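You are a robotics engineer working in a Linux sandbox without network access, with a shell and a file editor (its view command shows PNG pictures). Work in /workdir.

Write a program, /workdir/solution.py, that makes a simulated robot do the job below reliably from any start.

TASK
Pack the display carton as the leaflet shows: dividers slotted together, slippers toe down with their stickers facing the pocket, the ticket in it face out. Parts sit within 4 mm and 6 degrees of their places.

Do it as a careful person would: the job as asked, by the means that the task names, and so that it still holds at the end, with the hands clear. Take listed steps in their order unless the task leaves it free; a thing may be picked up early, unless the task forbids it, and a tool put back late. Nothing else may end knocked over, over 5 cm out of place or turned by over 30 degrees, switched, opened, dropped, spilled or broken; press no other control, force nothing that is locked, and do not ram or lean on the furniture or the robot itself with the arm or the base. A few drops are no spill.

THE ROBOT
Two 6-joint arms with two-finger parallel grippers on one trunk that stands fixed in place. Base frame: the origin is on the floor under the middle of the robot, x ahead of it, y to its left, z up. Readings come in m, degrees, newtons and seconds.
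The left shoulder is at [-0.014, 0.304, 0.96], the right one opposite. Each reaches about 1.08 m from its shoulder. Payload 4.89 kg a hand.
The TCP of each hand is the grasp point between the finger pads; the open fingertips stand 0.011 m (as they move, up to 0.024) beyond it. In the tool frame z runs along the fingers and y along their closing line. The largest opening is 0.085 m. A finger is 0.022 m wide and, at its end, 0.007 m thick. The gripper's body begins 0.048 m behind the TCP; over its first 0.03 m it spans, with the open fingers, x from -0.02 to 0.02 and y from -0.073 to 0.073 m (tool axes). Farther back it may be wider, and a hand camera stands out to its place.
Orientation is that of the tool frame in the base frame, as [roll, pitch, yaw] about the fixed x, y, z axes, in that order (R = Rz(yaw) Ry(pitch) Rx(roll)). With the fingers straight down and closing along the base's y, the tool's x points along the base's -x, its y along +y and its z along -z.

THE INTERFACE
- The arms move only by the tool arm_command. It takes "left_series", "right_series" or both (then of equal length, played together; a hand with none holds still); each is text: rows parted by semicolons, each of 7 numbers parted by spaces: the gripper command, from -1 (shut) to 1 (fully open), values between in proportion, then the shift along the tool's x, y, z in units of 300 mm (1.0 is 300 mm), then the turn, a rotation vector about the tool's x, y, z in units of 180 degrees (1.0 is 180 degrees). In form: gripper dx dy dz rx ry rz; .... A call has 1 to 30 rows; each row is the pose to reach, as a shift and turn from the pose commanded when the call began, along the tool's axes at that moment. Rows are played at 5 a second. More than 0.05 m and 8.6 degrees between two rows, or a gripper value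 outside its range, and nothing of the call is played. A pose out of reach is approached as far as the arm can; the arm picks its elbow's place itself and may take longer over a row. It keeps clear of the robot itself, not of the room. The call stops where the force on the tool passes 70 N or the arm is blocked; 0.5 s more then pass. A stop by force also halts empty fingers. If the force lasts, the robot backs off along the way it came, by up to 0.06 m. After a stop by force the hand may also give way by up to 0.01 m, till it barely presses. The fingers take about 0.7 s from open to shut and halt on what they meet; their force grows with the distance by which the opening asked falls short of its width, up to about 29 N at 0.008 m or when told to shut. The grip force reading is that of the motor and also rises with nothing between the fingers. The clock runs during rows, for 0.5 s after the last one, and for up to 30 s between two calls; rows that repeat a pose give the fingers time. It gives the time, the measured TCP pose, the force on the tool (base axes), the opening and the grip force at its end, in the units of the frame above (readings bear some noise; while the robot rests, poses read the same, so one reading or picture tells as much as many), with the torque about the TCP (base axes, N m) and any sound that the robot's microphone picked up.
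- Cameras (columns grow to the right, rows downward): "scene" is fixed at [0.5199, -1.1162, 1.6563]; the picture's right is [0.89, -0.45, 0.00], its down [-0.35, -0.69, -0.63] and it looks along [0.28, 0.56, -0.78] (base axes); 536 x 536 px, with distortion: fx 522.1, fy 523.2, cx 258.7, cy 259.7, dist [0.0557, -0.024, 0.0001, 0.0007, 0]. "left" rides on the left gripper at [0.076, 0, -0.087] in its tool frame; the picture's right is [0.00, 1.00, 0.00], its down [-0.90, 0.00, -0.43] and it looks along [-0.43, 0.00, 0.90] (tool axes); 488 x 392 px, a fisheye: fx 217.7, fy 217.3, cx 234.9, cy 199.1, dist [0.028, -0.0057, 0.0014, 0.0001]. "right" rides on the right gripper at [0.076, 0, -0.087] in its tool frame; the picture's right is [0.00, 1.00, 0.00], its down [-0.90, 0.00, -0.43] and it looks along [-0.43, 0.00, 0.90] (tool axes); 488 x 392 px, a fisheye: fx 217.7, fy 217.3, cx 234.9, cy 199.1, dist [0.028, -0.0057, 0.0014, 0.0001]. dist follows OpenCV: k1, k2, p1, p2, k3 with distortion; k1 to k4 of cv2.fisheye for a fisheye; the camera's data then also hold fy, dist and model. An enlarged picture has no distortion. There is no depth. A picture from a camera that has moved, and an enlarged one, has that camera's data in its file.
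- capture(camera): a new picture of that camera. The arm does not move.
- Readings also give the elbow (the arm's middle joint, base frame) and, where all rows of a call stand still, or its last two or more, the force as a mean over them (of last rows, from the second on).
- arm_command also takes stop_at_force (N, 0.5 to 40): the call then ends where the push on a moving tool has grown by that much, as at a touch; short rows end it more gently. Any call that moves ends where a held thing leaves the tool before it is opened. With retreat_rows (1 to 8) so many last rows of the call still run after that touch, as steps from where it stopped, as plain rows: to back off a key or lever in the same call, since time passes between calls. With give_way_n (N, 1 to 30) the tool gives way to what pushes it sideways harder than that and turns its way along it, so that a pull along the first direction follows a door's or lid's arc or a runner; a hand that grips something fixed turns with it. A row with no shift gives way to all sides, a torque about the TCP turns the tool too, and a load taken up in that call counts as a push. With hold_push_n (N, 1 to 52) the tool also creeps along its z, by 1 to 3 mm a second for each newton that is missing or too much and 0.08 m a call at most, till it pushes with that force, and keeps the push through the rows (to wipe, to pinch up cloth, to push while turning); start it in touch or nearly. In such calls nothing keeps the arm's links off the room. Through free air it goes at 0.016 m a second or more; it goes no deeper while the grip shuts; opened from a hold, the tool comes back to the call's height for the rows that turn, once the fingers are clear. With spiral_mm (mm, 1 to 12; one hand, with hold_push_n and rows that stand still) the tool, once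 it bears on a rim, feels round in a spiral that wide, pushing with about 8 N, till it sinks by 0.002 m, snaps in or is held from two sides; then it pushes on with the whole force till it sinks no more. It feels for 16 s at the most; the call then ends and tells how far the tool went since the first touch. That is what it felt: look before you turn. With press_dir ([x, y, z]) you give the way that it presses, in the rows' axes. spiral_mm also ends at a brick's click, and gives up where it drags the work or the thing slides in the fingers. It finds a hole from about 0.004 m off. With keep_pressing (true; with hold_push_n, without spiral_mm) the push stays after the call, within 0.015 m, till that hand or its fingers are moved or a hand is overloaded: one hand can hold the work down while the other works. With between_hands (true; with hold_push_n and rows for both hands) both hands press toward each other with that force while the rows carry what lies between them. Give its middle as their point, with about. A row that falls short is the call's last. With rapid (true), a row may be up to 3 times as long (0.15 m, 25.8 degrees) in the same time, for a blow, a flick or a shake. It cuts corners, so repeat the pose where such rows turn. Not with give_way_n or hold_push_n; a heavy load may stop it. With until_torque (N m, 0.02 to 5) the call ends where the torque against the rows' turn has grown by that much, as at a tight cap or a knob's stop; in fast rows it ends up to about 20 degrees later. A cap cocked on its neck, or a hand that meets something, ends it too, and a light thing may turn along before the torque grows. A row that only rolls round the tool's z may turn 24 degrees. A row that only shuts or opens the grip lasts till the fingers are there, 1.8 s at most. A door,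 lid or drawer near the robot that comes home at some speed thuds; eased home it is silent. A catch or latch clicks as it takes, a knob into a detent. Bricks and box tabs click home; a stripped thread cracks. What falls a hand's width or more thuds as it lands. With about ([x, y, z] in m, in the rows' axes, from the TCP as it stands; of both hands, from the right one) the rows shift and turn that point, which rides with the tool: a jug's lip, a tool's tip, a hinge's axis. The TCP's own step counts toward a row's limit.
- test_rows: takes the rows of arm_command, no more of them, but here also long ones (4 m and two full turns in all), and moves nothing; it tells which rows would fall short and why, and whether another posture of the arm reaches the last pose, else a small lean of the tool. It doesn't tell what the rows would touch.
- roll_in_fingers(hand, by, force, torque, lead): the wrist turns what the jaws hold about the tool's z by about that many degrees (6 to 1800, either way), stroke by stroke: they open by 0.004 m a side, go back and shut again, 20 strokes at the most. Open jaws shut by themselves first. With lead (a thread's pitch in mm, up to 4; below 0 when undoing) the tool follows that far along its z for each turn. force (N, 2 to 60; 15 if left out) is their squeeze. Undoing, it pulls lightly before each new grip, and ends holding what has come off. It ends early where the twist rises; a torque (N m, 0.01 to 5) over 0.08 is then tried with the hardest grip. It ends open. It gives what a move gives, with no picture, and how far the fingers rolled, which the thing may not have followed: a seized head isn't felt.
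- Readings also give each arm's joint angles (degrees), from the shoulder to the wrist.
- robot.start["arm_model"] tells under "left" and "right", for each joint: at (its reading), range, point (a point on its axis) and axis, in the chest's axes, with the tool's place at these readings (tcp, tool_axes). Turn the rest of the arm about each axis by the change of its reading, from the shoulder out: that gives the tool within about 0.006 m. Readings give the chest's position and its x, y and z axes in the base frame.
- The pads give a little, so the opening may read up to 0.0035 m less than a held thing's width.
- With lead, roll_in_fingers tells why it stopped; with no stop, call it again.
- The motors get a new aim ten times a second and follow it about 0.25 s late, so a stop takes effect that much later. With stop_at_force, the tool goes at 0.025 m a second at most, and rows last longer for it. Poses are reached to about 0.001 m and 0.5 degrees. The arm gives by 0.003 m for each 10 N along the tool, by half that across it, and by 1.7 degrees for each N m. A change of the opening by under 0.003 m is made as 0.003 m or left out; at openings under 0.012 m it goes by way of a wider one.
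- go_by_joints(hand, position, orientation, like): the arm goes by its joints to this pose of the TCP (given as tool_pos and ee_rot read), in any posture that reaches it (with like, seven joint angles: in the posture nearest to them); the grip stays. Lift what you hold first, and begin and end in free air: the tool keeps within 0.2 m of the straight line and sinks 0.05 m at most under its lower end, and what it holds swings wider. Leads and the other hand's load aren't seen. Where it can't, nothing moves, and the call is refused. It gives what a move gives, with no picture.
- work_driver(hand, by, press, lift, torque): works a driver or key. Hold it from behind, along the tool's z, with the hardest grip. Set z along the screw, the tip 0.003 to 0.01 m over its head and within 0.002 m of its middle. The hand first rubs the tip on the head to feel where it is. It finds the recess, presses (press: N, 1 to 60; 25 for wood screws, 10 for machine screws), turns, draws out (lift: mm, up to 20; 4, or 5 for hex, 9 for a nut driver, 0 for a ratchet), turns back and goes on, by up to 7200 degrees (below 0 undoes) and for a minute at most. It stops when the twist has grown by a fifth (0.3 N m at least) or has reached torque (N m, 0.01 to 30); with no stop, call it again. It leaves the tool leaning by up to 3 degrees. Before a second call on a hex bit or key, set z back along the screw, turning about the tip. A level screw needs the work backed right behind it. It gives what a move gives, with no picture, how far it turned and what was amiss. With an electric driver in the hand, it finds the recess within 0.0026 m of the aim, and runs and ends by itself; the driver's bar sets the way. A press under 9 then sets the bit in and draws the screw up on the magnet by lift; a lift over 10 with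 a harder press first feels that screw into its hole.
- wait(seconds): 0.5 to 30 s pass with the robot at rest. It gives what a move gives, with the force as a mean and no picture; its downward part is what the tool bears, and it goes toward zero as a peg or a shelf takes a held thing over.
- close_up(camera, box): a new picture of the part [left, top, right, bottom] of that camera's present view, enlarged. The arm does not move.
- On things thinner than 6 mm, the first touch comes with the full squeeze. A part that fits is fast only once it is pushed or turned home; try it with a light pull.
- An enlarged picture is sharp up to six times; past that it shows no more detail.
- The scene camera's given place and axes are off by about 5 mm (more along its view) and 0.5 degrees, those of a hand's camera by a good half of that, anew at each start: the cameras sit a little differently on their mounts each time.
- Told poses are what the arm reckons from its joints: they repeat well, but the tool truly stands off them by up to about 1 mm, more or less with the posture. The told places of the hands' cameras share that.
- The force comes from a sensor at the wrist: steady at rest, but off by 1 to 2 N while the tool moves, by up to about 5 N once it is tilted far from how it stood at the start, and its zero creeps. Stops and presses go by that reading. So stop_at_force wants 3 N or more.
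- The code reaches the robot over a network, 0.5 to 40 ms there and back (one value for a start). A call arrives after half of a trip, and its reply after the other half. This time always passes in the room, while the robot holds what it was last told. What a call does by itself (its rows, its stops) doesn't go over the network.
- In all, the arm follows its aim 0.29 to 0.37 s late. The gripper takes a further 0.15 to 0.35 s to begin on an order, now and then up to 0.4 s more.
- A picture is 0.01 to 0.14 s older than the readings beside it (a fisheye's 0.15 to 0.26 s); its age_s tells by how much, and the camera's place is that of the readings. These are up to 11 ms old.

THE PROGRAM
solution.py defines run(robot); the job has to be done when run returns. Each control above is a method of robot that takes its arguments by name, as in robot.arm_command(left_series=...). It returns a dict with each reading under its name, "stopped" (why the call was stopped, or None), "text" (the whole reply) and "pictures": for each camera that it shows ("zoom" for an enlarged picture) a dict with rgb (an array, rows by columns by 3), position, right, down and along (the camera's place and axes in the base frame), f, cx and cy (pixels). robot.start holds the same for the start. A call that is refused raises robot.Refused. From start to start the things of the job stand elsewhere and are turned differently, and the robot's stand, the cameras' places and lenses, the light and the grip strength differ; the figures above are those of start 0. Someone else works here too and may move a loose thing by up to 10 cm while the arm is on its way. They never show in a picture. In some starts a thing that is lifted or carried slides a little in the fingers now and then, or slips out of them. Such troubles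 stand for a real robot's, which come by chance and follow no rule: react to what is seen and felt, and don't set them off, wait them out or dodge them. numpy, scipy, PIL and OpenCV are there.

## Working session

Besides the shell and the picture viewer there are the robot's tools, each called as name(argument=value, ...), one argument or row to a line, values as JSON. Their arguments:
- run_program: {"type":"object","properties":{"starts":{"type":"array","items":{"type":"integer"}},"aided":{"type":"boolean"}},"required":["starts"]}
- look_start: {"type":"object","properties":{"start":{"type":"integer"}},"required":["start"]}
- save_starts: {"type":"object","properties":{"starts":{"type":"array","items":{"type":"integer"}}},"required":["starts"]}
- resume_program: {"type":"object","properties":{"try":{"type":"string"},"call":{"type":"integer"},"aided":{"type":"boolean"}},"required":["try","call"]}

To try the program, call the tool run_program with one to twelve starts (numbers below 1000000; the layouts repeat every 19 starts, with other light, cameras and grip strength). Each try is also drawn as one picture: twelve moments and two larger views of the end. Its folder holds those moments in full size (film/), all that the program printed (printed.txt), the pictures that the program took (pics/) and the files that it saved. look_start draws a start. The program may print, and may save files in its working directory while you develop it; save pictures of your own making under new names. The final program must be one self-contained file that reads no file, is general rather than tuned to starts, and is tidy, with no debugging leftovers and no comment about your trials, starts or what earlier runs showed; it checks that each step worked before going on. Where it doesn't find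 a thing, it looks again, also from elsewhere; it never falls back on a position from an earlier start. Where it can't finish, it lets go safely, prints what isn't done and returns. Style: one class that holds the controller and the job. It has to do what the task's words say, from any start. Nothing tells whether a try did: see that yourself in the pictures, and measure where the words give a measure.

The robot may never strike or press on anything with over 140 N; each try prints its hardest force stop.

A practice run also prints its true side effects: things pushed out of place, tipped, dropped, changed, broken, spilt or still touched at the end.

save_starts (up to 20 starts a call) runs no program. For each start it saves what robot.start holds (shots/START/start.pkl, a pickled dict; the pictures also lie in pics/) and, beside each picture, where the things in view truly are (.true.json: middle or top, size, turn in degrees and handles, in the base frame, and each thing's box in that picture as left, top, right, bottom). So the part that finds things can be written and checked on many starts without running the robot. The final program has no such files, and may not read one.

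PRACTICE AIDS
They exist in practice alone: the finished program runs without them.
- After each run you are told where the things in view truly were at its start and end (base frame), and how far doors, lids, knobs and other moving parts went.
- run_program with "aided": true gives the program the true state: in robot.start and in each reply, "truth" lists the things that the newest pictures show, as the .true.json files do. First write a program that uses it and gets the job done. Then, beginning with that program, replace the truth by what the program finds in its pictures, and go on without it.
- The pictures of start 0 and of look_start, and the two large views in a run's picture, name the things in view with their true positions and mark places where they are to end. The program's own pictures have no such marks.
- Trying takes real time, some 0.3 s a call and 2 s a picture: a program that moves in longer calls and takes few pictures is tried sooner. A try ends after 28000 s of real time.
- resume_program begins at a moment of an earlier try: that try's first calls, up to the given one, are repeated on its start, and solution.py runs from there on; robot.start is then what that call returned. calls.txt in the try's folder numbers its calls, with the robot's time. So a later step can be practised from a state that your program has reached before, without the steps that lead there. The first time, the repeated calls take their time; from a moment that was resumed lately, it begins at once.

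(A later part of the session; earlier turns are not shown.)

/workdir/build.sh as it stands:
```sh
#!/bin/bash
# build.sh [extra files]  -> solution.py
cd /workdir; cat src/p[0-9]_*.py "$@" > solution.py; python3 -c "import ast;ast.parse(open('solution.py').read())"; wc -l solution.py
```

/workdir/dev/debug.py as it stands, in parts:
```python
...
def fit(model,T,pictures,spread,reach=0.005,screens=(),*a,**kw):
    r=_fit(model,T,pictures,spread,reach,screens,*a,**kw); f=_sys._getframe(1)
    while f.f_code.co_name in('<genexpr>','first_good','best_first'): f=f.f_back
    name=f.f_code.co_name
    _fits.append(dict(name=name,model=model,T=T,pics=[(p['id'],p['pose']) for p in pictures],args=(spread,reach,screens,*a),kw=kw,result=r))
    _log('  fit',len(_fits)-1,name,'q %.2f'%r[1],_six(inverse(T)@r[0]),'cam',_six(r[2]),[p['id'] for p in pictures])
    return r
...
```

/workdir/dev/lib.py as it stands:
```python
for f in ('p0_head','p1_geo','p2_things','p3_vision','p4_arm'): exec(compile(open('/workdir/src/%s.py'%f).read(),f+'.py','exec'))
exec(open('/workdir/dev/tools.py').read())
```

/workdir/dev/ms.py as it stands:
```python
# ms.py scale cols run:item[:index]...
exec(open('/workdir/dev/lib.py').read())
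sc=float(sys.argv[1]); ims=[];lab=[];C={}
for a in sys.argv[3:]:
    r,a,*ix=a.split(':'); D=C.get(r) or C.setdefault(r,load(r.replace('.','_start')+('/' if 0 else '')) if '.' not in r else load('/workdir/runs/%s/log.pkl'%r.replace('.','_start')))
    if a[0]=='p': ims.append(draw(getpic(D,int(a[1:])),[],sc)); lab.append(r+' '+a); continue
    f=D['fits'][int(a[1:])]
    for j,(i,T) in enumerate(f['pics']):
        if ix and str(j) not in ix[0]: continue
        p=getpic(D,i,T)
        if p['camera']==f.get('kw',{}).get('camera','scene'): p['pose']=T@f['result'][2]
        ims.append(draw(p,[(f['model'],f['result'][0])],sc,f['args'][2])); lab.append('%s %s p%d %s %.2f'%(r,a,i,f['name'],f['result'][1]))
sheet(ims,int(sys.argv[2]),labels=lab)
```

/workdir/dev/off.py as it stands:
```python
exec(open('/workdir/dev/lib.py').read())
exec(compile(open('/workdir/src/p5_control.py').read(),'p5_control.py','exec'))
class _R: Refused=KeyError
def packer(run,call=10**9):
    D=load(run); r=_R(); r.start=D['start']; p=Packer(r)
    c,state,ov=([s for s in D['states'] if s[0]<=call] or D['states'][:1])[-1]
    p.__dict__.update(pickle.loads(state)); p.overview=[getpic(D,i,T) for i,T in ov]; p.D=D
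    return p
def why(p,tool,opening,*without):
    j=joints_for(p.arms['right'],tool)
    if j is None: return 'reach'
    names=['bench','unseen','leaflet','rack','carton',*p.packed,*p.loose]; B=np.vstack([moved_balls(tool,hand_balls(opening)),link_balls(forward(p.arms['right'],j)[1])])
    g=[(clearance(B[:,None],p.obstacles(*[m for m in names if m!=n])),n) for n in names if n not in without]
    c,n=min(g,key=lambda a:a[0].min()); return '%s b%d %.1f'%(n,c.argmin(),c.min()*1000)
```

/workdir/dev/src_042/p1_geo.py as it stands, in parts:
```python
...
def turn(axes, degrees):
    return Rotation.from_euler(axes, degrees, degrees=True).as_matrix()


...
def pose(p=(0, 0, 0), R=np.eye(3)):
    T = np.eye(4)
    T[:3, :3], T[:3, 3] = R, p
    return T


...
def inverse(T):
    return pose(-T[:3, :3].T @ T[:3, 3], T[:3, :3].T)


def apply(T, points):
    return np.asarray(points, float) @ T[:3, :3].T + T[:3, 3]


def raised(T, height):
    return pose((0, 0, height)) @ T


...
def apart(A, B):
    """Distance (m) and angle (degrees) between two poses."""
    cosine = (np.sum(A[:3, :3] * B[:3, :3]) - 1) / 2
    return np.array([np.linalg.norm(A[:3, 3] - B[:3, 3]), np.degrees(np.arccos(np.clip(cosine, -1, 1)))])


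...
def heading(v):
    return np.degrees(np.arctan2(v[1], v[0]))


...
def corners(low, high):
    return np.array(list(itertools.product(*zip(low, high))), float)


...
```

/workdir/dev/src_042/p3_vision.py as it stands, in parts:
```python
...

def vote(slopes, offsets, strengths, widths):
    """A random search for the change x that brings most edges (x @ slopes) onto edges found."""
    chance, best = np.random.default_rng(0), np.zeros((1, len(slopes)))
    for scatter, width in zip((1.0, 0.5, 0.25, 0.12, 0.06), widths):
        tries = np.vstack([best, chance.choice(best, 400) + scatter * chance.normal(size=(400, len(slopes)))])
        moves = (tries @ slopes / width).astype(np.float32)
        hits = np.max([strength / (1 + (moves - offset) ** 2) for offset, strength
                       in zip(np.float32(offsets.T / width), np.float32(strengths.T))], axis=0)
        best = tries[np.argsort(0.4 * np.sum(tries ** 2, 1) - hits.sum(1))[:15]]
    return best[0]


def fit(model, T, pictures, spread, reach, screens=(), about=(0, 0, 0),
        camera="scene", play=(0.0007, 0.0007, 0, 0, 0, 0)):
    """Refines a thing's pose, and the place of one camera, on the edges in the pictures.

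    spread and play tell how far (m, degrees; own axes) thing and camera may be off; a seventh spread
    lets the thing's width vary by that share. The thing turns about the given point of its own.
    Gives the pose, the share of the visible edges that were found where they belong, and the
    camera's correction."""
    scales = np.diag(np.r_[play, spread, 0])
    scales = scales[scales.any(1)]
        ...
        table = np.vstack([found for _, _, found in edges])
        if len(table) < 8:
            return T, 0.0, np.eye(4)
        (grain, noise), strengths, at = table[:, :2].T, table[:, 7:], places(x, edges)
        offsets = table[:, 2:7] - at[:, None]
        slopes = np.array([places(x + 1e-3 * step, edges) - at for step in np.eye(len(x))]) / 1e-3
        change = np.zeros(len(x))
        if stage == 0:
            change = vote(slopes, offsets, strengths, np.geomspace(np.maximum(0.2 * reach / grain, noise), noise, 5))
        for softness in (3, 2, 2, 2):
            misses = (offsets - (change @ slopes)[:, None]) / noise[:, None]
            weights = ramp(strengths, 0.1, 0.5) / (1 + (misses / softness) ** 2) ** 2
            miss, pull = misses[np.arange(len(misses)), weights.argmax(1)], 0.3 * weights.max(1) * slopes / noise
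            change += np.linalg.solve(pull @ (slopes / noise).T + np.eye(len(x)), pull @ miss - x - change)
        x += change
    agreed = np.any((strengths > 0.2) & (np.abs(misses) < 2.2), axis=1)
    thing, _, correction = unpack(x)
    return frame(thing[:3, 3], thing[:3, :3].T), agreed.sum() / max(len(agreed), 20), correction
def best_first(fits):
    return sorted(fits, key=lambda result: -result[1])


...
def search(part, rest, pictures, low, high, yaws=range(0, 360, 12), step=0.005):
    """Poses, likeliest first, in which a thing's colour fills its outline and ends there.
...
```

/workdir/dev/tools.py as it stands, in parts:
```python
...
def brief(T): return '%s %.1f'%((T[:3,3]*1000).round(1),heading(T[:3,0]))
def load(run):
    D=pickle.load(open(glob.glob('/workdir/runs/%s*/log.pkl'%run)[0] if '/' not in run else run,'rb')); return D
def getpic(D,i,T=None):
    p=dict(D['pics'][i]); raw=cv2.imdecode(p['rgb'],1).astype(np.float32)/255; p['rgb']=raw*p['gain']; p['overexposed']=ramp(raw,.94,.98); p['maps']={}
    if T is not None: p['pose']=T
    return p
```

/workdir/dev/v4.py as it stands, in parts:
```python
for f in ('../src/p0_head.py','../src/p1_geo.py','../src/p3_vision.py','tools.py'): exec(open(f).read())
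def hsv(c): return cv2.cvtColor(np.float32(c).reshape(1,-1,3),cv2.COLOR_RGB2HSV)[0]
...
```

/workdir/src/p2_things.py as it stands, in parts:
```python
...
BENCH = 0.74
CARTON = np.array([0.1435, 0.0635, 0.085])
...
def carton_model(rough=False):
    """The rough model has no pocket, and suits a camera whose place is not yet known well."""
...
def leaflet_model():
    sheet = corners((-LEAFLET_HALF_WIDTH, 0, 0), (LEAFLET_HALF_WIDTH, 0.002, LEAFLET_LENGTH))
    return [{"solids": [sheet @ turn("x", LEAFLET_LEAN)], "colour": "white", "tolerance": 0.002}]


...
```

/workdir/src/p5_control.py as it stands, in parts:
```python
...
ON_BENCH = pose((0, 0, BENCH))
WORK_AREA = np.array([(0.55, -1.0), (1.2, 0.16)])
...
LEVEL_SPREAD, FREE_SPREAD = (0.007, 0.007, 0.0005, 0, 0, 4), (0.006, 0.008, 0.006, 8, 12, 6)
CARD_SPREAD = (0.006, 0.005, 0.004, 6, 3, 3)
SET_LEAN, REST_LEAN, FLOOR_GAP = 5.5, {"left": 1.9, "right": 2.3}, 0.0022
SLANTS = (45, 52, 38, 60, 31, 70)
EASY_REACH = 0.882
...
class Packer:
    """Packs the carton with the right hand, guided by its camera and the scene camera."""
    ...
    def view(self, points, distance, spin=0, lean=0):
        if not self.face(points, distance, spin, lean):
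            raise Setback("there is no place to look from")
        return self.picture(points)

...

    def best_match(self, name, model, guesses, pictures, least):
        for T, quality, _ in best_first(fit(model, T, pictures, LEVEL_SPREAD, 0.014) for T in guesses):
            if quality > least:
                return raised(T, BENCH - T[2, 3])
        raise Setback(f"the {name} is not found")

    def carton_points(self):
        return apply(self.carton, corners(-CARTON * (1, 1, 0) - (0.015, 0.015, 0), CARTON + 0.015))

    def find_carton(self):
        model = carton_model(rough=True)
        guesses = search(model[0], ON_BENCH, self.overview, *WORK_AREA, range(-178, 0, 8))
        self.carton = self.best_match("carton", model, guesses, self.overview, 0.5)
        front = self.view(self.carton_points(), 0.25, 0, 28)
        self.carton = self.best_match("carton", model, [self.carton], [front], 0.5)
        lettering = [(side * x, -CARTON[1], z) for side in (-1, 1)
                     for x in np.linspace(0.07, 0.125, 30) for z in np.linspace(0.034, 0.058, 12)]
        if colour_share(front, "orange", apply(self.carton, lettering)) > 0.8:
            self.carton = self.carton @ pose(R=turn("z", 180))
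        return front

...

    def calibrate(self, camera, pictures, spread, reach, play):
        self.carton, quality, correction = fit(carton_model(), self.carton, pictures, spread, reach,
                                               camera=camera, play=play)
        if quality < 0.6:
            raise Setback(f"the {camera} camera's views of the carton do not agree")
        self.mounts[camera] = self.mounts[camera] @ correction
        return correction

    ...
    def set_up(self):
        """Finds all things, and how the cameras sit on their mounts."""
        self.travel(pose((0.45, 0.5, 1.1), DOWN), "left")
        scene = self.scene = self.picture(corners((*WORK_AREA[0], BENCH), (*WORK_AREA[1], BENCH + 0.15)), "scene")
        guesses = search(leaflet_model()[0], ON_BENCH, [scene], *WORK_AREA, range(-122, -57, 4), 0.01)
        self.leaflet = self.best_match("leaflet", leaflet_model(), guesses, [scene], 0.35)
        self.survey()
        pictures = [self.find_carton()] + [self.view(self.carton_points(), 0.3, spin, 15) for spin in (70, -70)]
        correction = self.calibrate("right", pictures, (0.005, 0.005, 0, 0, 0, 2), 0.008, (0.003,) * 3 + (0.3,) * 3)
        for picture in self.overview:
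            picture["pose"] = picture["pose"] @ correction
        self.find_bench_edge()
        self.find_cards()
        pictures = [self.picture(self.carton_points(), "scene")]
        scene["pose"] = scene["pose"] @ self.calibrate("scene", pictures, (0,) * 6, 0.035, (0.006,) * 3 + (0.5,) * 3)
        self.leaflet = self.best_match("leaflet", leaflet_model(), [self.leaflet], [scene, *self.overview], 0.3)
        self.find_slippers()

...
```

```bash
cd /workdir && for r in runs/04[4-6]*/ runs/037*/; do echo -n "$(basename $r): "; grep -B1 -m1 "find_slippers\|SETBACK in set_up" $r/out.txt | head -1 | cut -c14-80; done; grep -n -B3 "SETBACK in set_up" runs/046_start61/out.txt | cut -c1-150
```

```text
044_start43: it 52 best_match q 0.67 [7.3 3.3 0.  0.  0.  0.8] cam [-0.   0.1  0
044_start55: it 46 best_match q 0.85 [ 2.3 -9.6  0.2  0.   0.  -0.2] cam [0.1 0.
044_start56: it 50 best_match q 0.49 [ 0.5 -9.8  0.3  0.   0.  -0. ] cam [0.1 0.
044_start57: it 49 best_match q 0.47 [0.2 4.4 0.3 0.  0.  0. ] cam [0.4 0.6 0.  
044_start58: it 48 best_match q 0.49 [12.2 13.9  0.2  0.   0.   0.3] cam [-0.1  
044_start59: it 48 best_match q 0.55 [ 2.2 -0.3  0.4  0.   0.  -0.7] cam [0.2 0.
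044_start60: it 51 best_match q 0.85 [ 6.2  1.3  0.4  0.   0.  -0.9] cam [-0.   
044_start65: it 41 best_match q 0.74 [-9.5  4.9  0.2  0.   0.  -0.7] cam [0.2 0.
045_start65: it 41 best_match q 0.87 [-11.2  14.8   0.4   0.    0.   -0.9] cam [
046_start61: it 49 best_match q 0.11 [ 7.  -1.3  0.   0.   0.   0.3] cam [-0.1  
046_start66: it 51 best_match q 0.72 [12.2 -2.1  0.3  0.   0.  -0.3] cam [-0.1  
046_start67: it 46 best_match q 0.80 [-15.2   3.2   0.4   0.    0.    0.4] cam [
046_start68: 046_start69: it 44 best_match q 0.49 [-1.8  6.9 -0.4  0.   0.  -1.9] cam [ 0.6 -
046_start70: it 49 best_match q 0.56 [ 15.7 -12.4  -0.2   0.    0.   -1.9] cam [
046_start71: it 50 best_match q 0.64 [-16.6  -6.2   0.3   0.    0.    0.9] cam [
046_start72: it 47 best_match q 0.67 [ 9.3 -5.3  0.2  0.   0.   0.6] cam [0.1 0.
046_start73: it 47 best_match q 0.69 [ 9.1 -8.5  0.2  0.   0.  -0.5] cam [0.2 0.
046_start74: it 46 best_match q 0.69 [-6.2 -7.3  0.3  0.   0.   0.6] cam [-0.1  
037_start42: it 48 best_match q 0.74 [ 14.7 -12.7   0.1   0.    0.    0.4] cam [
037_start43: it 51 best_match q 0.69 [11.7  0.6  0.3  0.   0.  -1.1] cam [0.3 0.
037_start44: it 46 best_match q 0.56 [-13.9  -5.2   0.3   0.    0.    0.2] cam [
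037_start45: it 50 best_match q 0.49 [-6.8  0.   0.2  0.   0.  -0.1] cam [0.1 0.
037_start46: it 41 best_match q 0.76 [-1.4 -9.8  0.2  0.   0.   0.7] cam [0.2 0.
037_start47: it 50 best_match q 0.75 [0.2 4.9 0.4 0.  0.  0.5] cam [0.3 0.8 0.  
037_start48: it 49 best_match q 0.80 [ 1.5 17.6  0.3  0.   0.   0. ] cam [0.3 0.
037_start50: it 45 best_match q 0.39 [11.5  2.   0.1  0.   0.   0.3] cam [-0.1  
037_start51: it 50 best_match q 0.66 [  4.9 -16.7   0.2   0.    0.    2.1] cam [
037_start52: it 51 best_match q 0.66 [  8.1 -15.6  -0.3   0.    0.    2.3] cam [
55-   37 c19 calibrate scene (0, 0, 0, 0, 0, 0) 0.035 (0.006, 0.006, 0.006, 0.5, 0.5, 0.5)
56-   37 c19   fit 48 calibrate q 0.92 [0. 0. 0. 0. 0. 0.] cam [ 6.5  1.9  6.5 -0.5  0.3  0.2] [9]
57-   37 c19   fit 49 best_match q 0.11 [ 7.  -1.3  0.   0.   0.   0.3] cam [-0.1  0.   0.   0.   0.   0. ] [0, 1, 2, 3]
58:   37 c19 SETBACK in set_up the leaflet is not found
```

```bash
cd /workdir && grep -m16 "best_match" runs/046_start61/out.txt | cut -c1-70 | head -5; python3 dev/ms.py 1.0 3 046.61:f0 046.61:f49:012 037.50:f45:02
```

```text
    4 c2   fit 0 best_match q 0.67 [ 6.1  2.2  0.   0.   0.  -2.8] cam
    4 c2   fit 1 best_match q 0.45 [ 0.3 10.6  0.1  0.   0.   1.1] cam
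    4 c2   fit 2 best_match q 0.46 [-3.6  8.2  0.1  0.   0.   1.1] cam
    4 c2   fit 3 best_match q 0.49 [ 3.4 -5.8  0.   0.   0.  -2.7] cam
    4 c2   fit 4 best_match q 0.50 [-11.7   1.8   0.    0.    0.   -2.
```

View /workdir/dev/a.png

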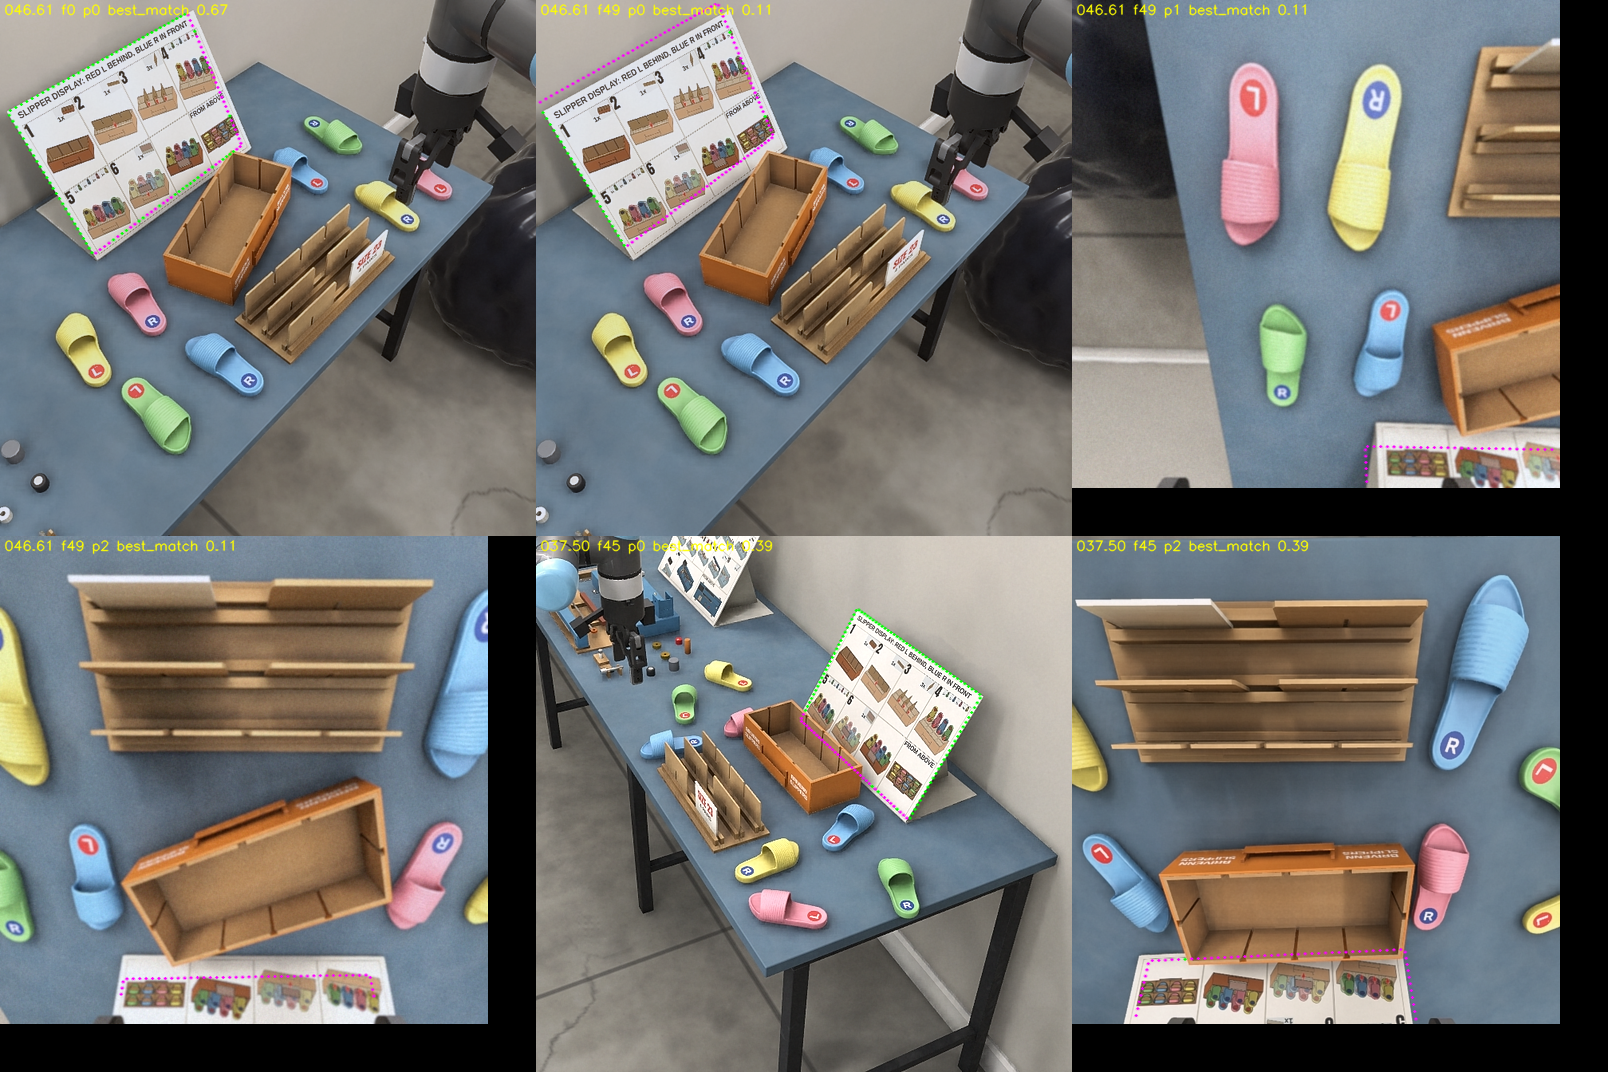

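```bash
cd /workdir && python3 - <<'EOF'
import json,glob
S=set()
for d in sorted(glob.glob('shots/*')):
    fs=glob.glob(d+'/pics/*scene*.true.json')
    if not fs: continue
    T=json.load(open(fs[0]))
    T=T if isinstance(T,list) else T.get('things',T)
    for t in T:
        if 'leaf' in t['name'] or 'sheet' in t['name'] or 'instr' in t['name']: print(d,t['name'],t.get('centre'),t.get('size'),t.get('yaw'),t.get('tilt'),t.get('foot_top_z'))
    S|={t['name'] for t in T}
print(sorted(S)[:60])
EOF
```

```text
['cartridge fuse', 'display carton', 'hinge pin', 'left blue toddler slipper', 'left green toddler slipper', 'left pink toddler slipper', 'left yellow toddler slipper', 'long divider', 'right blue toddler slipper', 'right green toddler slipper', 'right pink toddler slipper', 'right yellow toddler slipper', 'short divider', 'size ticket', 'timer knob']
```

```bash
cd /workdir && cat > dev/t_leaf.py <<'EOF'
exec(open('/workdir/dev/off.py').read())
from multiprocessing import Pool
def model(s,lean):
    sheet = corners((-.21*s, 0, 0), (.21*s, 0.002, .297*s))
    return [{"solids": [sheet @ turn("x", lean)], "colour": "white", "tolerance": 0.002}]
def one(path):
    D=load(path)
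    f=[f for f in D['fits'] if f['name']=='best_match' and len(f['pics'])==4 and f['model'][0]['colour']=='white']
    if not f: return None
    f=f[0]; ps=[getpic(D,i,T) for i,T in f['pics']]
    cart=[g for g in D['fits'] if g['name']=='calibrate'][0]['result'][0]
    scr=[(cart,CARTON*(-1,-1,0),CARTON)]
    out=[]
    for s,lean in itertools.product((.94,1,1.06,1.12),(28,)):
        m=model(s,lean)
        r=best_first(fit(m,f['T']@pose((x,y,0)),ps,(.012,.012,0,0,0,3),.025,scr) for x in(-.015,.015) for y in (-.03,0,.02))[0]
        out.append((round(r[1],2),s,lean,(inverse(f['result'][0])@r[0])[:2,3]*1000,r[0][:2,3]))
    b=max(out,key=lambda o:o[0])
    return path.split('/')[-2],round(f['result'][1],2),[o[0] for o in out],b[3].round(),b[4].round(3),round(heading(f['T'][:3,0]),1)
paths=sorted(glob.glob('/workdir/runs/046*/log.pkl'))+glob.glob('/workdir/runs/037_start5*/log.pkl')+sorted(glob.glob('/workdir/runs/044*5?/log.pkl'))
with Pool(2) as P:
    for r in P.map(one,paths):
        if r: print(r[0],r[1],np.array(r[2]),*r[3:])
EOF
OMP_NUM_THREADS=1 timeout 550 python3 dev/t_leaf.py
```

```text
046_start61 0.11 [0.7  0.78 0.63 0.51] [-10. -32.] [ 1.05 -0.41] -88.8
046_start66 0.72 [0.63 0.72 0.55 0.54] [0. 0.] [ 1.02 -0.48] -87.5
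046_start67 0.8 [0.74 0.82 0.64 0.57] [-0.  0.] [ 1.04 -0.43] -90.3
046_start69 0.49 [0.67 0.73 0.62 0.43] [ 10. -26.] [ 1.02 -0.5 ] -86.7
046_start70 0.56 [0.56 0.6  0.55 0.58] [22. -3.] [ 1.02 -0.41] -87.3
046_start71 0.64 [0.69 0.64 0.62 0.64] [-17.   1.] [ 1.03 -0.36] -93.2
046_start72 0.67 [0.52 0.71 0.55 0.43] [-0.  0.] [ 1.04 -0.41] -92.1
046_start73 0.69 [0.5  0.7  0.45 0.45] [ 0. -0.] [ 1.04 -0.4 ] -90.8
046_start74 0.69 [0.68 0.83 0.62 0.6 ] [ -5. -11.] [ 1.03 -0.35] -91.3
037_start50 0.39 [0.68 0.7  0.6  0.47] [  9. -12.] [ 1.02 -0.5 ] -87.3
037_start52 0.66 [0.52 0.72 0.47 0.45] [ 3. -3.] [ 1.03 -0.36] -93.6
037_start51 0.66 [0.67 0.77 0.65 0.55] [ 1. -0.] [ 1.02 -0.41] -89.1
044_start55 0.85 [0.7  0.85 0.65 0.62] [-0.  0.] [ 1.03 -0.34] -90.2
044_start56 0.49 [0.52 0.59 0.57 0.35] [  8. -12.] [ 1.01 -0.41] -85.6
044_start57 0.47 [0.51 0.58 0.47 0.41] [-1.  1.] [ 1.04 -0.48] -89.1
044_start58 0.49 [0.52 0.69 0.38 0.36] [-2. 11.] [ 1.03 -0.43] -91.4
044_start59 0.55 [0.56 0.72 0.55 0.39] [  2. -12.] [ 1.01 -0.42] -84.9
```

```bash
cd /workdir && cp -r src dev/src_046 && python3 - <<'EOF'
p='src/p5_control.py'; s=open(p).read()
def rep(a,b):
    global s
    assert s.count(a)==1,(a,s.count(a)); s=s.replace(a,b)
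rep('''CARD_SPREAD = (0.006, 0.005, 0.004, 6, 3, 3)
''','''CARD_SPREAD = (0.006, 0.005, 0.004, 6, 3, 3)
MOUNT_PLAY = {"right": (0.003,) * 3 + (0.3,) * 3, "scene": (0.006,) * 3 + (0.5,) * 3}
''')
rep('''    def best_match(self, name, model, guesses, pictures, least):
        for T, quality, _ in best_first(fit(model, T, pictures, LEVEL_SPREAD, 0.014) for T in guesses):''',
'''    def best_match(self, name, model, guesses, pictures, least, **options):
        for T, quality, _ in best_first(fit(model, T, pictures, LEVEL_SPREAD, 0.014, **options) for T in guesses):''')
rep('''        model = carton_model(rough=True)
        guesses = search(model[0], ON_BENCH, self.overview, *WORK_AREA, range(-178, 0, 8))
        self.carton = self.best_match("carton", model, guesses, self.overview, 0.5)
        front = self.view(self.carton_points(), 0.25, 0, 28)
        self.carton = self.best_match("carton", model, [self.carton], [front], 0.5)
''','''        model, options = carton_model(rough=True), {"camera": "right", "play": MOUNT_PLAY["right"]}
        guesses = search(model[0], ON_BENCH, self.overview, *WORK_AREA, range(-178, 0, 8))
        self.carton = self.best_match("carton", model, guesses, self.overview, 0.45, **options)
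        front = self.view(self.carton_points(), 0.25, 0, 28)
        self.carton = self.best_match("carton", model, [self.carton], [front], 0.45, **options)
''')
rep('''    def calibrate(self, camera, pictures, spread, reach, play):
        self.carton, quality, correction = fit(carton_model(), self.carton, pictures, spread, reach,
                                               camera=camera, play=play)''',
'''    def calibrate(self, camera, pictures, spread, reach):
        self.carton, quality, correction = fit(carton_model(), self.carton, pictures, spread, reach,
                                               camera=camera, play=MOUNT_PLAY[camera])''')
rep('''(0.005, 0.005, 0, 0, 0, 2), 0.008, (0.003,) * 3 + (0.3,) * 3)''','''(0.005, 0.005, 0, 0, 0, 2), 0.008)''')
rep('''(0,) * 6, 0.035, (0.006,) * 3 + (0.5,) * 3)
        self.leaflet = self.best_match("leaflet", leaflet_model(), [self.leaflet], [scene, *self.overview], 0.3)
''','''(0,) * 6, 0.035)
        guesses = [self.leaflet @ pose((x, y, 0)) for x in (-0.018, 0, 0.018) for y in (-0.04, -0.02, 0, 0.02)]
        self.leaflet = self.best_match("leaflet", leaflet_model(), guesses, [scene, *self.overview], 0.3,
                                       screens=self.screens())
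''')
open(p,'w').write(s)
EOF
cat > dev/t_setup.py <<'EOF'
# replays set_up on the logged pictures
exec(open('/workdir/dev/off.py').read())
from multiprocessing import Pool
_fit=fit; Q=[]
def fit(*a,**k):
    r=_fit(*a,**k); Q.append(r); return r
def one(path):
    D=load(path)
    if D['start']['t']>1 or D['pics'][0]['camera']!='scene' or [p['tag'] for p in D['pics'][1:10]]!=['view']*8+['set_up']: return None
    r=_R(); r.start=D['start']; p=Packer(r); n=[0]; out=[]
    def pic(*a,**k):
        q=getpic(D,n[0]); 
        if n[0] in(7,8): q['pose']=q['pose']@inverse([f for f in D['fits'] if f['name']=='calibrate'][0]['result'][2])@p.mounts['right']
        n[0]+=1; return q
    p.picture=p.view=pic; p.travel=lambda *a:None
    for name in ('best_match','calibrate'):
        def w(*a,g=getattr(p,name),**k):
            Q.clear()
            try: return g(*a,**k)
            finally: out.append(max(r[1] for r in Q))
        setattr(p,name,w)
    try: p.set_up(); e=''
    except Setback as x: e=str(x)
    return path.split('/')[-2],out,len(p.loose),e
seen={}
for p in sorted(glob.glob('/workdir/runs/0[2-9]*/log.pkl')):
    if os.path.getsize(p)>3e6 and 'set_up' in open(p.replace('log.pkl','out.txt')).read(200): seen[p.split('start')[1]]=p
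with Pool(2) as P: R=[r for r in P.map(one,seen.values()) if r]
A=np.array([r[1] for r in R if len(r[1])==7]); print(len(R),len(A),'leaf carton front cal rack scenecal leaf2'); print(A.min(0),np.median(A,0))
for r in R:
    if r[2]!=13 or r[3]: print(r)
EOF
OMP_NUM_THREADS=1 timeout 570 python3 dev/t_setup.py
```

```text
49 49 leaf carton front cal rack scenecal leaf2
[0.61 0.63 0.67 0.7  0.56 0.66 0.58] [0.79 0.73 0.87 0.78 0.77 0.95 0.73]
('045_start65', [np.float64(0.9230769230769231), np.float64(0.7552742616033755), np.float64(0.9), np.float64(0.8085470085470086), np.float64(0.7333333333333333), np.float64(1.0), np.float64(0.8211382113821138)], 12, '')
('046_start70', [np.float64(0.6101694915254238), np.float64(0.7533333333333333), np.float64(0.8739130434782608), np.float64(0.7366609294320138), np.float64(0.5584415584415584), np.float64(0.9842931937172775), np.float64(0.6860986547085202)], 12, '')
```

```bash
cd /workdir && grep -A14 -m1 "find_cards" runs/046_start70/out.txt | cut -c1-90 | head -8; for r in runs/0[2-4]*/; do grep -m2 "calibrate q" $r/out.txt 2>/dev/null | tail -1 | awk -v r=$r '$7<0.86{print r,$4,$7}'; done; grep -n "recover\|SETBACK" runs/046_start70/out.txt runs/045_start65/out.txt | head
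```

```text
   28 c14 find_cards
   28 c14   fit 30 best_match q 0.75 [ 0.5 -1.9 -0.4  0.   0.   0.3] cam [0. 0. 0. 0. 0. 0
   28 c14   fit 31 best_match q 0.41 [ 0.7 -2.4 -0.3  0.   0.  -0.1] cam [0. 0. 0. 0. 0. 0
   28 c14   fit 32 best_match q 0.39 [ 6.3 -1.3 -0.3  0.   0.   0.6] cam [0. 0. 0. 0. 0. 0
   28 c14   fit 33 best_match q 0.70 [-1.3 12.7 -0.4  0.   0.   8.1] cam [0. 0. 0. 0. 0. 0
   28 c14   fit 34 best_match q 0.77 [-2.7 13.7 -0.4  0.   0.  -7.6] cam [0. 0. 0. 0. 0. 0
   28 c14   fit 35 best_match q 0.15 [ 0.1 -2.1  0.1  0.   0.   1.8] cam [0. 0. 0. 0. 0. 0
   28 c14   fit 36 best_match q 0.16 [-0.1 -2.9  0.1  0.   0.  -2.2] cam [0. 0. 0. 0. 0. 0
runs/026_start14/ 48 0.66
runs/030_start14/ 48 0.66
runs/037_start42/ 47 0.80
runs/046_start69/ 43 0.82
runs/045_start65/out.txt:402:  430 c210 recover ('right', 'blue')
```

```bash
cd /workdir && cat > dev/t_cal.py <<'EOF'
exec(open('/workdir/dev/off.py').read())
from multiprocessing import Pool
PLAY=MOUNT_PLAY['right']
def one(path):
    D=load(path)
    if D['start']['t']>1 or D['pics'][0]['camera']!='scene' or [p['tag'] for p in D['pics'][1:10]]!=['view']*8+['set_up']: return None
    ps=[getpic(D,i) for i in range(7)]
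    tr=[t for t in D['start']['truth'] if t['name']=='display carton'][0]
    cal=[f for f in D['fits'] if f['name']=='calibrate'][0]
    m=carton_model(rough=True); o=dict(camera='right',play=PLAY)
    g=[f for f in D['fits'] if f['name']=='best_match' and len(f['pics'])==1 and f['pics'][0][0]==4][0]['T']
    if cal['T'][0,1]<0: g=g@pose(R=turn('z',180))
    lv=lambda T: raised(T,BENCH-T[2,3])
    a=lv(fit(m,g,ps[1:4],LEVEL_SPREAD,.014,**o)[0]); b=lv(fit(m,a,ps[4:5],LEVEL_SPREAD,.014,**o)[0])
    S=(0.005,0.005,0,0,0,2)
    new=fit(carton_model(),b,ps[4:],S,.008,**o)
    # rough joint first, then fine
    r=fit(m,b,ps[4:],S,.014,**o); qs=[{**p,'pose':p['pose']@r[2]} for p in ps[4:]]
    two=fit(carton_model(),r[0],qs,S,.004,**o); two=(two[0],two[1],r[2]@two[2])
    r=fit(carton_model(),b,ps[4:],S,.014,**o); qs=[{**p,'pose':p['pose']@r[2]} for p in ps[4:]]
    ff=fit(carton_model(),r[0],qs,np.array(S)/2,.004,camera='right',play=np.array(PLAY)/2); ff=(ff[0],ff[1],r[2]@ff[2])
    err=lambda T: np.linalg.norm((apply(T,(0,-.004,0))-tr['centre'])[:2])*1e3
    L=[cal['result'],new,r,two,ff]
    return path.split('/')[-2],[x[1] for x in L]+[err(x[0]) for x in L]+[apart(x[2],cal['result'][2])[0]*1e3 for x in L[1:]]
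seen={}
for p in sorted(glob.glob('/workdir/runs/0[2-9]*/log.pkl')):
    if os.path.getsize(p)>3e6 and 'set_up' in open(p.replace('log.pkl','out.txt')).read(200): seen[p.split('start')[1]]=p
with Pool(2) as P: R=[r for r in P.map(one,seen.values()) if r]
A=np.array([r[1] for r in R]); print(len(R),'q: old new wide rough+fine wide+fine | err x5 | dcam x4'); print(A.min(0)); print(A.mean(0)); print(A.max(0))
for r in sorted(R,key=lambda r:-max(r[1][10:]))[:6]: print(r[0],np.array(r[1]))
EOF
OMP_NUM_THREADS=1 timeout 570 python3 dev/t_cal.py
```

```text
49 q: old new wide rough+fine wide+fine | err x5 | dcam x4
[0.71 0.71 0.71 0.71 0.71 0.15 0.15 0.15 0.15 0.15 0.   0.   0.02 0.01]
[0.77 0.77 0.77 0.77 0.77 1.05 1.05 1.05 1.04 1.05 0.11 0.13 0.28 0.16]
[0.82 0.81 0.82 0.81 0.81 2.08 2.08 2.08 2.08 2.08 1.15 1.13 1.47 0.67]
026_start10 [0.77 0.77 0.77 0.78 0.77 0.8  0.8  0.8  0.88 0.81 0.04 0.05 1.47 0.03]
021_start9 [0.81 0.81 0.81 0.81 0.81 0.39 0.34 0.34 0.35 0.37 1.15 1.13 1.19 0.55]
046_start67 [0.79 0.79 0.79 0.81 0.79 0.97 0.97 0.97 0.94 0.96 0.01 0.02 1.05 0.19]
021_start6 [0.71 0.71 0.71 0.73 0.71 0.43 0.43 0.42 0.42 0.43 0.05 0.06 0.96 0.08]
044_start57 [0.8  0.8  0.8  0.8  0.8  1.66 1.68 1.66 1.63 1.67 0.35 0.08 0.95 0.11]
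026_start15 [0.75 0.75 0.71 0.75 0.75 0.68 0.68 0.7  0.68 0.72 0.03 0.91 0.06 0.31]
```

```bash
cd /workdir && sed '/^seen={}/,$d' dev/t_setup.py > dev/t_s1.py && cat >> dev/t_s1.py <<'EOF'
_f2=fit
def fit(model,T,*a,**k):
    r=_f2(model,T,*a,**k)
    if model[0]['colour'] in('card',): print('q %.2f'%r[1],brief(T),'->',brief(r[0]),(r[2][:3,3]*1e3).round(1),len(a[0]),len(model))
    return r
print(one('/workdir/runs/046_start70/log.pkl'))
EOF
python3 dev/t_s1.py | awk '$2>0.45 || !/^q/' | cut -c1-150; grep calibrate runs/046_start70/out.txt
```

```text
q 0.75 [ 885. -405.  740.] -106.0 -> [ 883.1 -405.1  739.9] -103.0 [-0.5  0.2  1.7] 3 2
q 0.74 [ 905. -410.  740.] -114.0 -> [ 886.8 -406.4  739.9] -103.1 [-1.3  2.6  3.6] 3 2
q 0.67 [ 865. -410.  740.] -90.0 -> [ 878.1 -406.2  739.9] -102.3 [-0.8 -1.9 -0.4] 3 2
q 0.87 [ 883.1 -405.1  740. ] -103.0 -> [ 882.6 -407.9  740. ] -102.9 [ 0.5  0.5 -0.3] 1 2
q 0.74 [ 882.6 -407.9  740. ] -102.9 -> [ 880.4 -406.7  740. ] -103.7 [ 1.2 -0.5 -2.1] 3 2
q 0.52 [ 695. -420.  740.] -90.0 -> [ 691.8 -418.8  740.3] -90.4 [0. 0. 0.] 3 1
q 0.52 [ 675. -420.  740.] -98.0 -> [ 691.7 -418.8  740.3] -90.4 [0. 0. 0.] 3 1
q 0.56 [ 680. -420.  740.] -82.0 -> [ 691.9 -418.8  740.2] -90.1 [0. 0. 0.] 3 1
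q 0.98 [ 880.4 -406.7  740. ] -103.7 -> [ 880.4 -406.7  740. ] -103.7 [-5.2 -0.6 10. ] 1 2
('046_start70', [np.float64(0.6101694915254238), np.float64(0.7533333333333333), np.float64(0.8739130434782608), np.float64(0.7366609294320138), np.fl
   28 c14 calibrate right (0.005, 0.005, 0, 0, 0, 2) 0.008 (0.003, 0.003, 0.003, 0.3, 0.3, 0.3)
   28 c14   fit 29 calibrate q 0.79 [-1.8 -1.   0.   0.   0.  -0.2] cam [ 1.2 -0.9 -0.4 -0.1  0.   0.1] [4, 5, 6]
   37 c19 calibrate scene (0, 0, 0, 0, 0, 0) 0.035 (0.006, 0.006, 0.006, 0.5, 0.5, 0.5)
   37 c19   fit 48 calibrate q 0.93 [ 0.  0.  0.  0.  0. -0.] cam [0.8 8.9 9.4 0.2 0.1 0.7] [9]
```

```bash
cd /workdir && python3 - <<'EOF'
def edit(p,*pairs):
    s=open(p).read()
    for a,b in pairs:
        assert s.count(a)==1,(a,s.count(a)); s=s.replace(a,b)
    open(p,'w').write(s)
edit('src/p3_vision.py',
('def vote(slopes, offsets, strengths, widths):','def vote(slopes, offsets, strengths, widths, seed):'),
('np.random.default_rng(0), np.zeros((1, len(slopes)))','np.random.default_rng(seed), np.zeros((1, len(slopes)))'),
('play=(0.0007, 0.0007, 0, 0, 0, 0)):','play=(0.0007, 0.0007, 0, 0, 0, 0), seed=0):'),
('''            change = vote(slopes, offsets, strengths, np.geomspace(np.maximum(0.2 * reach / grain, noise), noise, 5))
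''','''            widths = np.geomspace(np.maximum(0.2 * reach / grain, noise), noise, 5)
            change = vote(slopes, offsets, strengths, widths, seed)
'''))
edit('src/p5_control.py',
('''        self.carton, quality, correction = fit(carton_model(), self.carton, pictures, spread, reach,
                                               camera=camera, play=MOUNT_PLAY[camera])
''','''        """Finds from its views of the carton how a camera sits on its mount. Gives the correction."""
        fits = (fit(carton_model(), self.carton, pictures, spread, reach, camera=camera, play=MOUNT_PLAY[camera],
                    seed=seed) for seed in range(8))
        self.carton, quality, correction = best_first(fits)[0]
'''))
EOF
sed -i 's/    return path.split(.\/.)\[-2\],out,len(p.loose),e/    c=[f["result"] for f in D["fits"] if f["name"]=="calibrate"]\n    if len(out)==7 and len(c)>1: out+=[out[3]-c[0][1],*apart(c[0][2],p.mounts["right"])*(1e3,1),out[5]-c[1][1]]\n    return path.split("\/")[-2],out,len(p.loose),e/; s/len(r\[1\])==7/len(r[1])==11/; s/    if r\[2\]!=13 or r\[3\]: print(r)/    if r[2]!=13 or r[3] or len(r[1])<11 or r[1][7]>.015 or r[1][9]>.2 or abs(r[1][10])>.06: print(r[0],np.array(r[1]),*r[2:])/' dev/t_setup.py
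OMP_NUM_THREADS=1 timeout 575 python3 dev/t_setup.py
```

```text
49 49 leaf carton front cal rack scenecal leaf2
[ 0.61  0.63  0.67  0.72  0.63  0.66  0.58 -0.02  0.    0.   -0.01] [0.79 0.73 0.87 0.78 0.78 0.96 0.72 0.   0.07 0.02 0.  ]
021_start6 [0.87 0.78 0.85 0.73 0.81 0.99 0.72 0.02 0.73 0.13 0.  ] 13 
037_start51 [ 0.75  0.74  0.88  0.82  0.81  0.97  0.76  0.02  0.24  0.16 -0.01] 13 
045_start65 [0.92 0.76 0.9  0.82 0.73 1.   0.84 0.01 1.21 0.21 0.  ] 12 
046_start70 [0.61 0.75 0.87 0.79 0.77 0.99 0.7  0.   0.2  0.04 0.07] 13 
```

```bash
cd /workdir && python3 dev/ms.py 0.8 3 030.14:f48 037.42:f47 045.65:p3
```

```text
(no output)
```

View /workdir/dev/a.png

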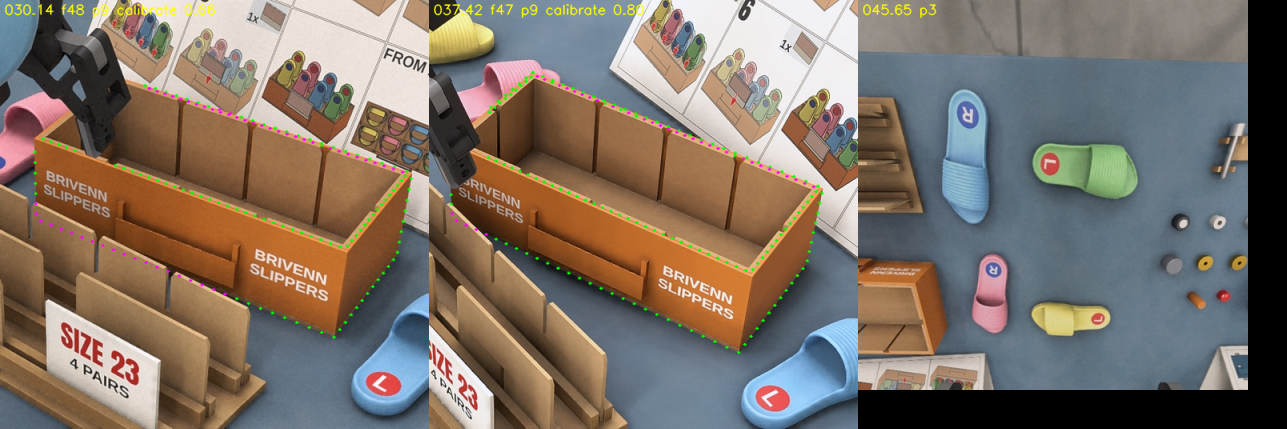

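```bash
cd /workdir && python3 - <<'EOF'
p='src/p5_control.py'; s=open(p).read()
a='''        fits = (fit(carton_model(), self.carton, pictures, spread, reach, camera=camera, play=MOUNT_PLAY[camera],
                    seed=seed) for seed in range(8))
'''
b='''        fits = (fit(carton_model(), self.carton, pictures, spread, reach, self.screens("carton"),
                    camera=camera, play=MOUNT_PLAY[camera], seed=seed) for seed in range(8))
'''
assert a in s; open(p,'w').write(s.replace(a,b))
EOF
cat dev/fin.py; python3 dev/fin.py 046 045 2>&1 | tail -40; grep -n "def near" -A6 src/p1_geo.py; grep -n "def apart" -A6 src/p1_geo.py
```

```text
# fin.py prefixes: last measurement against truth
exec(open('/workdir/dev/lib.py').read())
import re
np.set_printoptions(precision=1)
def true_offsets(tr):
    c=[t for t in tr if 'carton' in t['name']][0]; ds=np.array([t['centre'] for t in tr if 'short' in t['name']]); ds=ds[np.argsort(-ds[:,1])]
    lg=[t for t in tr if 'long' in t['name']][0]
    yaw=np.clip(np.mean([c['yaw'],lg['yaw'],heading(ds[2]-ds[0])]),c['yaw']-.5,c['yaw']+.5); R=turn('z',yaw)
    o=np.array(c['centre'])+R@(0,.004,0); o=o+np.clip((np.vstack([ds,lg['centre']]).mean(0)-o)/2,-.0004,.0004); o[2]=BENCH
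    return {p:((np.array(t['centre'])-o)@R-PLACES[p][:3,3])*1000 for p in SLIPPERS for t in tr if t['name'].startswith(' '.join(p))}
if __name__=='__main__':
  A={};bad=[]
  for pre in sys.argv[1:]:
    for d in sorted(glob.glob('/workdir/runs/%s*'%pre)):
        if 'is packed' not in open(d+'/printed.txt').read(): continue
        t=true_offsets(load(d+'/log.pkl')['truth'][-1][2]); last={}
        for l in open(d+'/out.txt'):
            m=re.search(r"PLACED \('(\w+)', '([\w ]+)'\) \[(.*)\]",l)
            if m: last[m[1],m[2]]=np.array(m[3].split(),float)
        for p in SLIPPERS:
            A.setdefault(p,[]).append(np.r_[t[p][:2],last[p][:2],last[p][3:]])
            if np.linalg.norm(t[p])>3.3: bad.append('%s %s%s true %s seen %s'%(d[-11:],p[0][0],p[1][0],t[p],last[p]))
  for p,v in A.items(): v=np.array(v); e=v[:,2:4]-v[:,:2]; print(p[0][0],p[1][0],'true',v[:,:2].mean(0),v[:,:2].std(0),'err',e.mean(0),e.std(0),'rot',v[:,4:].mean(0),v[:,4:].std(0))
  print(*bad,sep='\n'); print(np.percentile([np.linalg.norm(x[:2]) for v in A.values() for x in v],[50,75,90,95,99,100]),sum(map(len,A.values())))
l g true [ 1.6 -1.2] [0.5 0.9] err [0.3 0.4] [0.5 0.6] rot [-0.1 -1.3  0.4] [0.2 0.6 0.7]
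l b true [ 1.1 -0.8] [1.3 0.8] err [0.1 0.3] [0.6 0.2] rot [-0.2 -2.1 -0.1] [0.4 1.4 0.7]
l p true [ 0.6 -1.5] [1.1 0.8] err [0.1 0.5] [0.7 0.5] rot [-0.1 -2.5  0.2] [0.2 1.3 0.9]
l y true [ 1.1 -1.6] [1.3 0.8] err [-0.4  0.8] [0.7 0.4] rot [ 0.  -2.4  0. ] [0.4 1.6 0.8]
r y true [-1.5 -0.8] [0.4 0.5] err [0.1 0.2] [0.4 0.5] rot [-0.2  1.1 -0.5] [0.3 0.5 0.8]
r p true [-2.  -0.9] [0.6 1.2] err [0.3 0.4] [0.4 0.6] rot [-0.1  1.3  0.4] [0.4 0.8 0.8]
r b true [-2. -1.] [0.6 0.9] err [0.6 0.4] [0.5 0.6] rot [-0.3  1.6  0.1] [0.3 0.6 1.1]
r g true [-1.3 -0.7] [0.5 0.9] err [0.6 0.3] [0.3 0.6] rot [-0.3  2.   0.1] [0.3 0.6 0.7]
046_start66 rp true [-3.  -2.4  0.5] seen [-2.  -0.9 -0.   0.3  0.5  1.5]
046_start70 ly true [ 3.5 -0.9 -0.5] seen [ 3.  -0.3 -0.  -0.2  1.  -0.8]
046_start72 rp true [-2.2 -2.5 -0.5] seen [-2.2 -1.5 -0.  -0.  -0.1  0.1]
045_start65 lg true [ 1.9 -3.4  0.5] seen [ 2.2 -1.6  0.  -0.6 -1.3  0.3]
[2.1 2.6 3.  3.3 3.8 3.9] 80
70:def near(A, B, distance, degrees):
71-    return bool(np.all(apart(A, B) < (distance, degrees)))
72-
73-
74-def heading(v):
75-    return np.degrees(np.arctan2(v[1], v[0]))
76-
64:def apart(A, B):
65-    """Distance (m) and angle (degrees) between two poses."""
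66-    cosine = (np.sum(A[:3, :3] * B[:3, :3]) - 1) / 2
67-    return np.array([np.linalg.norm(A[:3, 3] - B[:3, 3]), np.degrees(np.arccos(np.clip(cosine, -1, 1)))])
68-
69-
70-def near(A, B, distance, degrees):
```

```bash
cd /workdir && ./build.sh dev/debug.py && awk 'length>120' src/*.py | head
```

```text
1881 solution.py
```

run_program(
  starts=[68],
  aided=true,
)

```text
start 68: the program ran to its end; ended at 714 s after 368 calls; force stops 0; side effects: none; picture: runs/047_start68/film.png
truly, at the start (base frame, m): display carton middle [0.949, -0.376, 0.782], turned -94.0 degrees; long divider middle [0.788, -0.42, 0.786], turned -90.0 degrees; size ticket middle [0.698, -0.497, 0.789], turned -90.0 degrees; short divider middle [0.743, -0.343, 0.786], turned -90.0 degrees; short divider middle [0.743, -0.497, 0.786], turned -90.0 degrees; short divider middle [0.698, -0.343, 0.786], turned -90.0 degrees; left yellow toddler slipper middle [0.965, -0.006, 0.766], turned 38.0 degrees; right yellow toddler slipper middle [0.77, -0.648, 0.766], turned -98.0 degrees; left pink toddler slipper middle [0.749, -0.79, 0.766], turned -111.0 degrees; right pink toddler slipper middle [0.933, -0.148, 0.766], turned 76.0 degrees; left blue toddler slipper middle [0.949, -0.602, 0.766], turned -111.0 degrees; right blue toddler slipper middle [0.741, -0.147, 0.766], turned -88.0 degrees; left green toddler slipper middle [0.785, 0.002, 0.766], turned 48.0 degrees; right green toddler slipper middle [0.896, -0.79, 0.766], turned -4.0 degrees; hinge pin middle [0.729, 0.16, 0.757], turned -90.0 degrees; cartridge fuse middle [0.725, 0.234, 0.759], turned -90.0 degrees
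truly, at the end (base frame, m): display carton middle [0.924, -0.378, 0.782], turned -96.0 degrees; long divider middle [0.928, -0.378, 0.782], turned -96.0 degrees; size ticket middle [0.861, -0.371, 0.801], turned -96.0 degrees; short divider middle [0.928, -0.378, 0.782], turned -7.0 degrees; short divider middle [0.935, -0.309, 0.782], turned -7.0 degrees; short divider middle [0.92, -0.447, 0.782], turned -7.0 degrees; left yellow toddler slipper middle [0.966, -0.28, 0.82], turned 83.0 degrees; right yellow toddler slipper middle [0.91, -0.27, 0.82], turned 83.0 degrees; left pink toddler slipper middle [0.958, -0.348, 0.82], turned 83.0 degrees; right pink toddler slipper middle [0.902, -0.338, 0.82], turned 83.0 degrees; left blue toddler slipper middle [0.951, -0.417, 0.82], turned 83.0 degrees; right blue toddler slipper middle [0.893, -0.408, 0.82], turned 84.0 degrees; left green toddler slipper middle [0.945, -0.486, 0.819], turned 84.0 degrees; right green toddler slipper middle [0.886, -0.477, 0.82], turned 83.0 degrees
The carton is packed.
```

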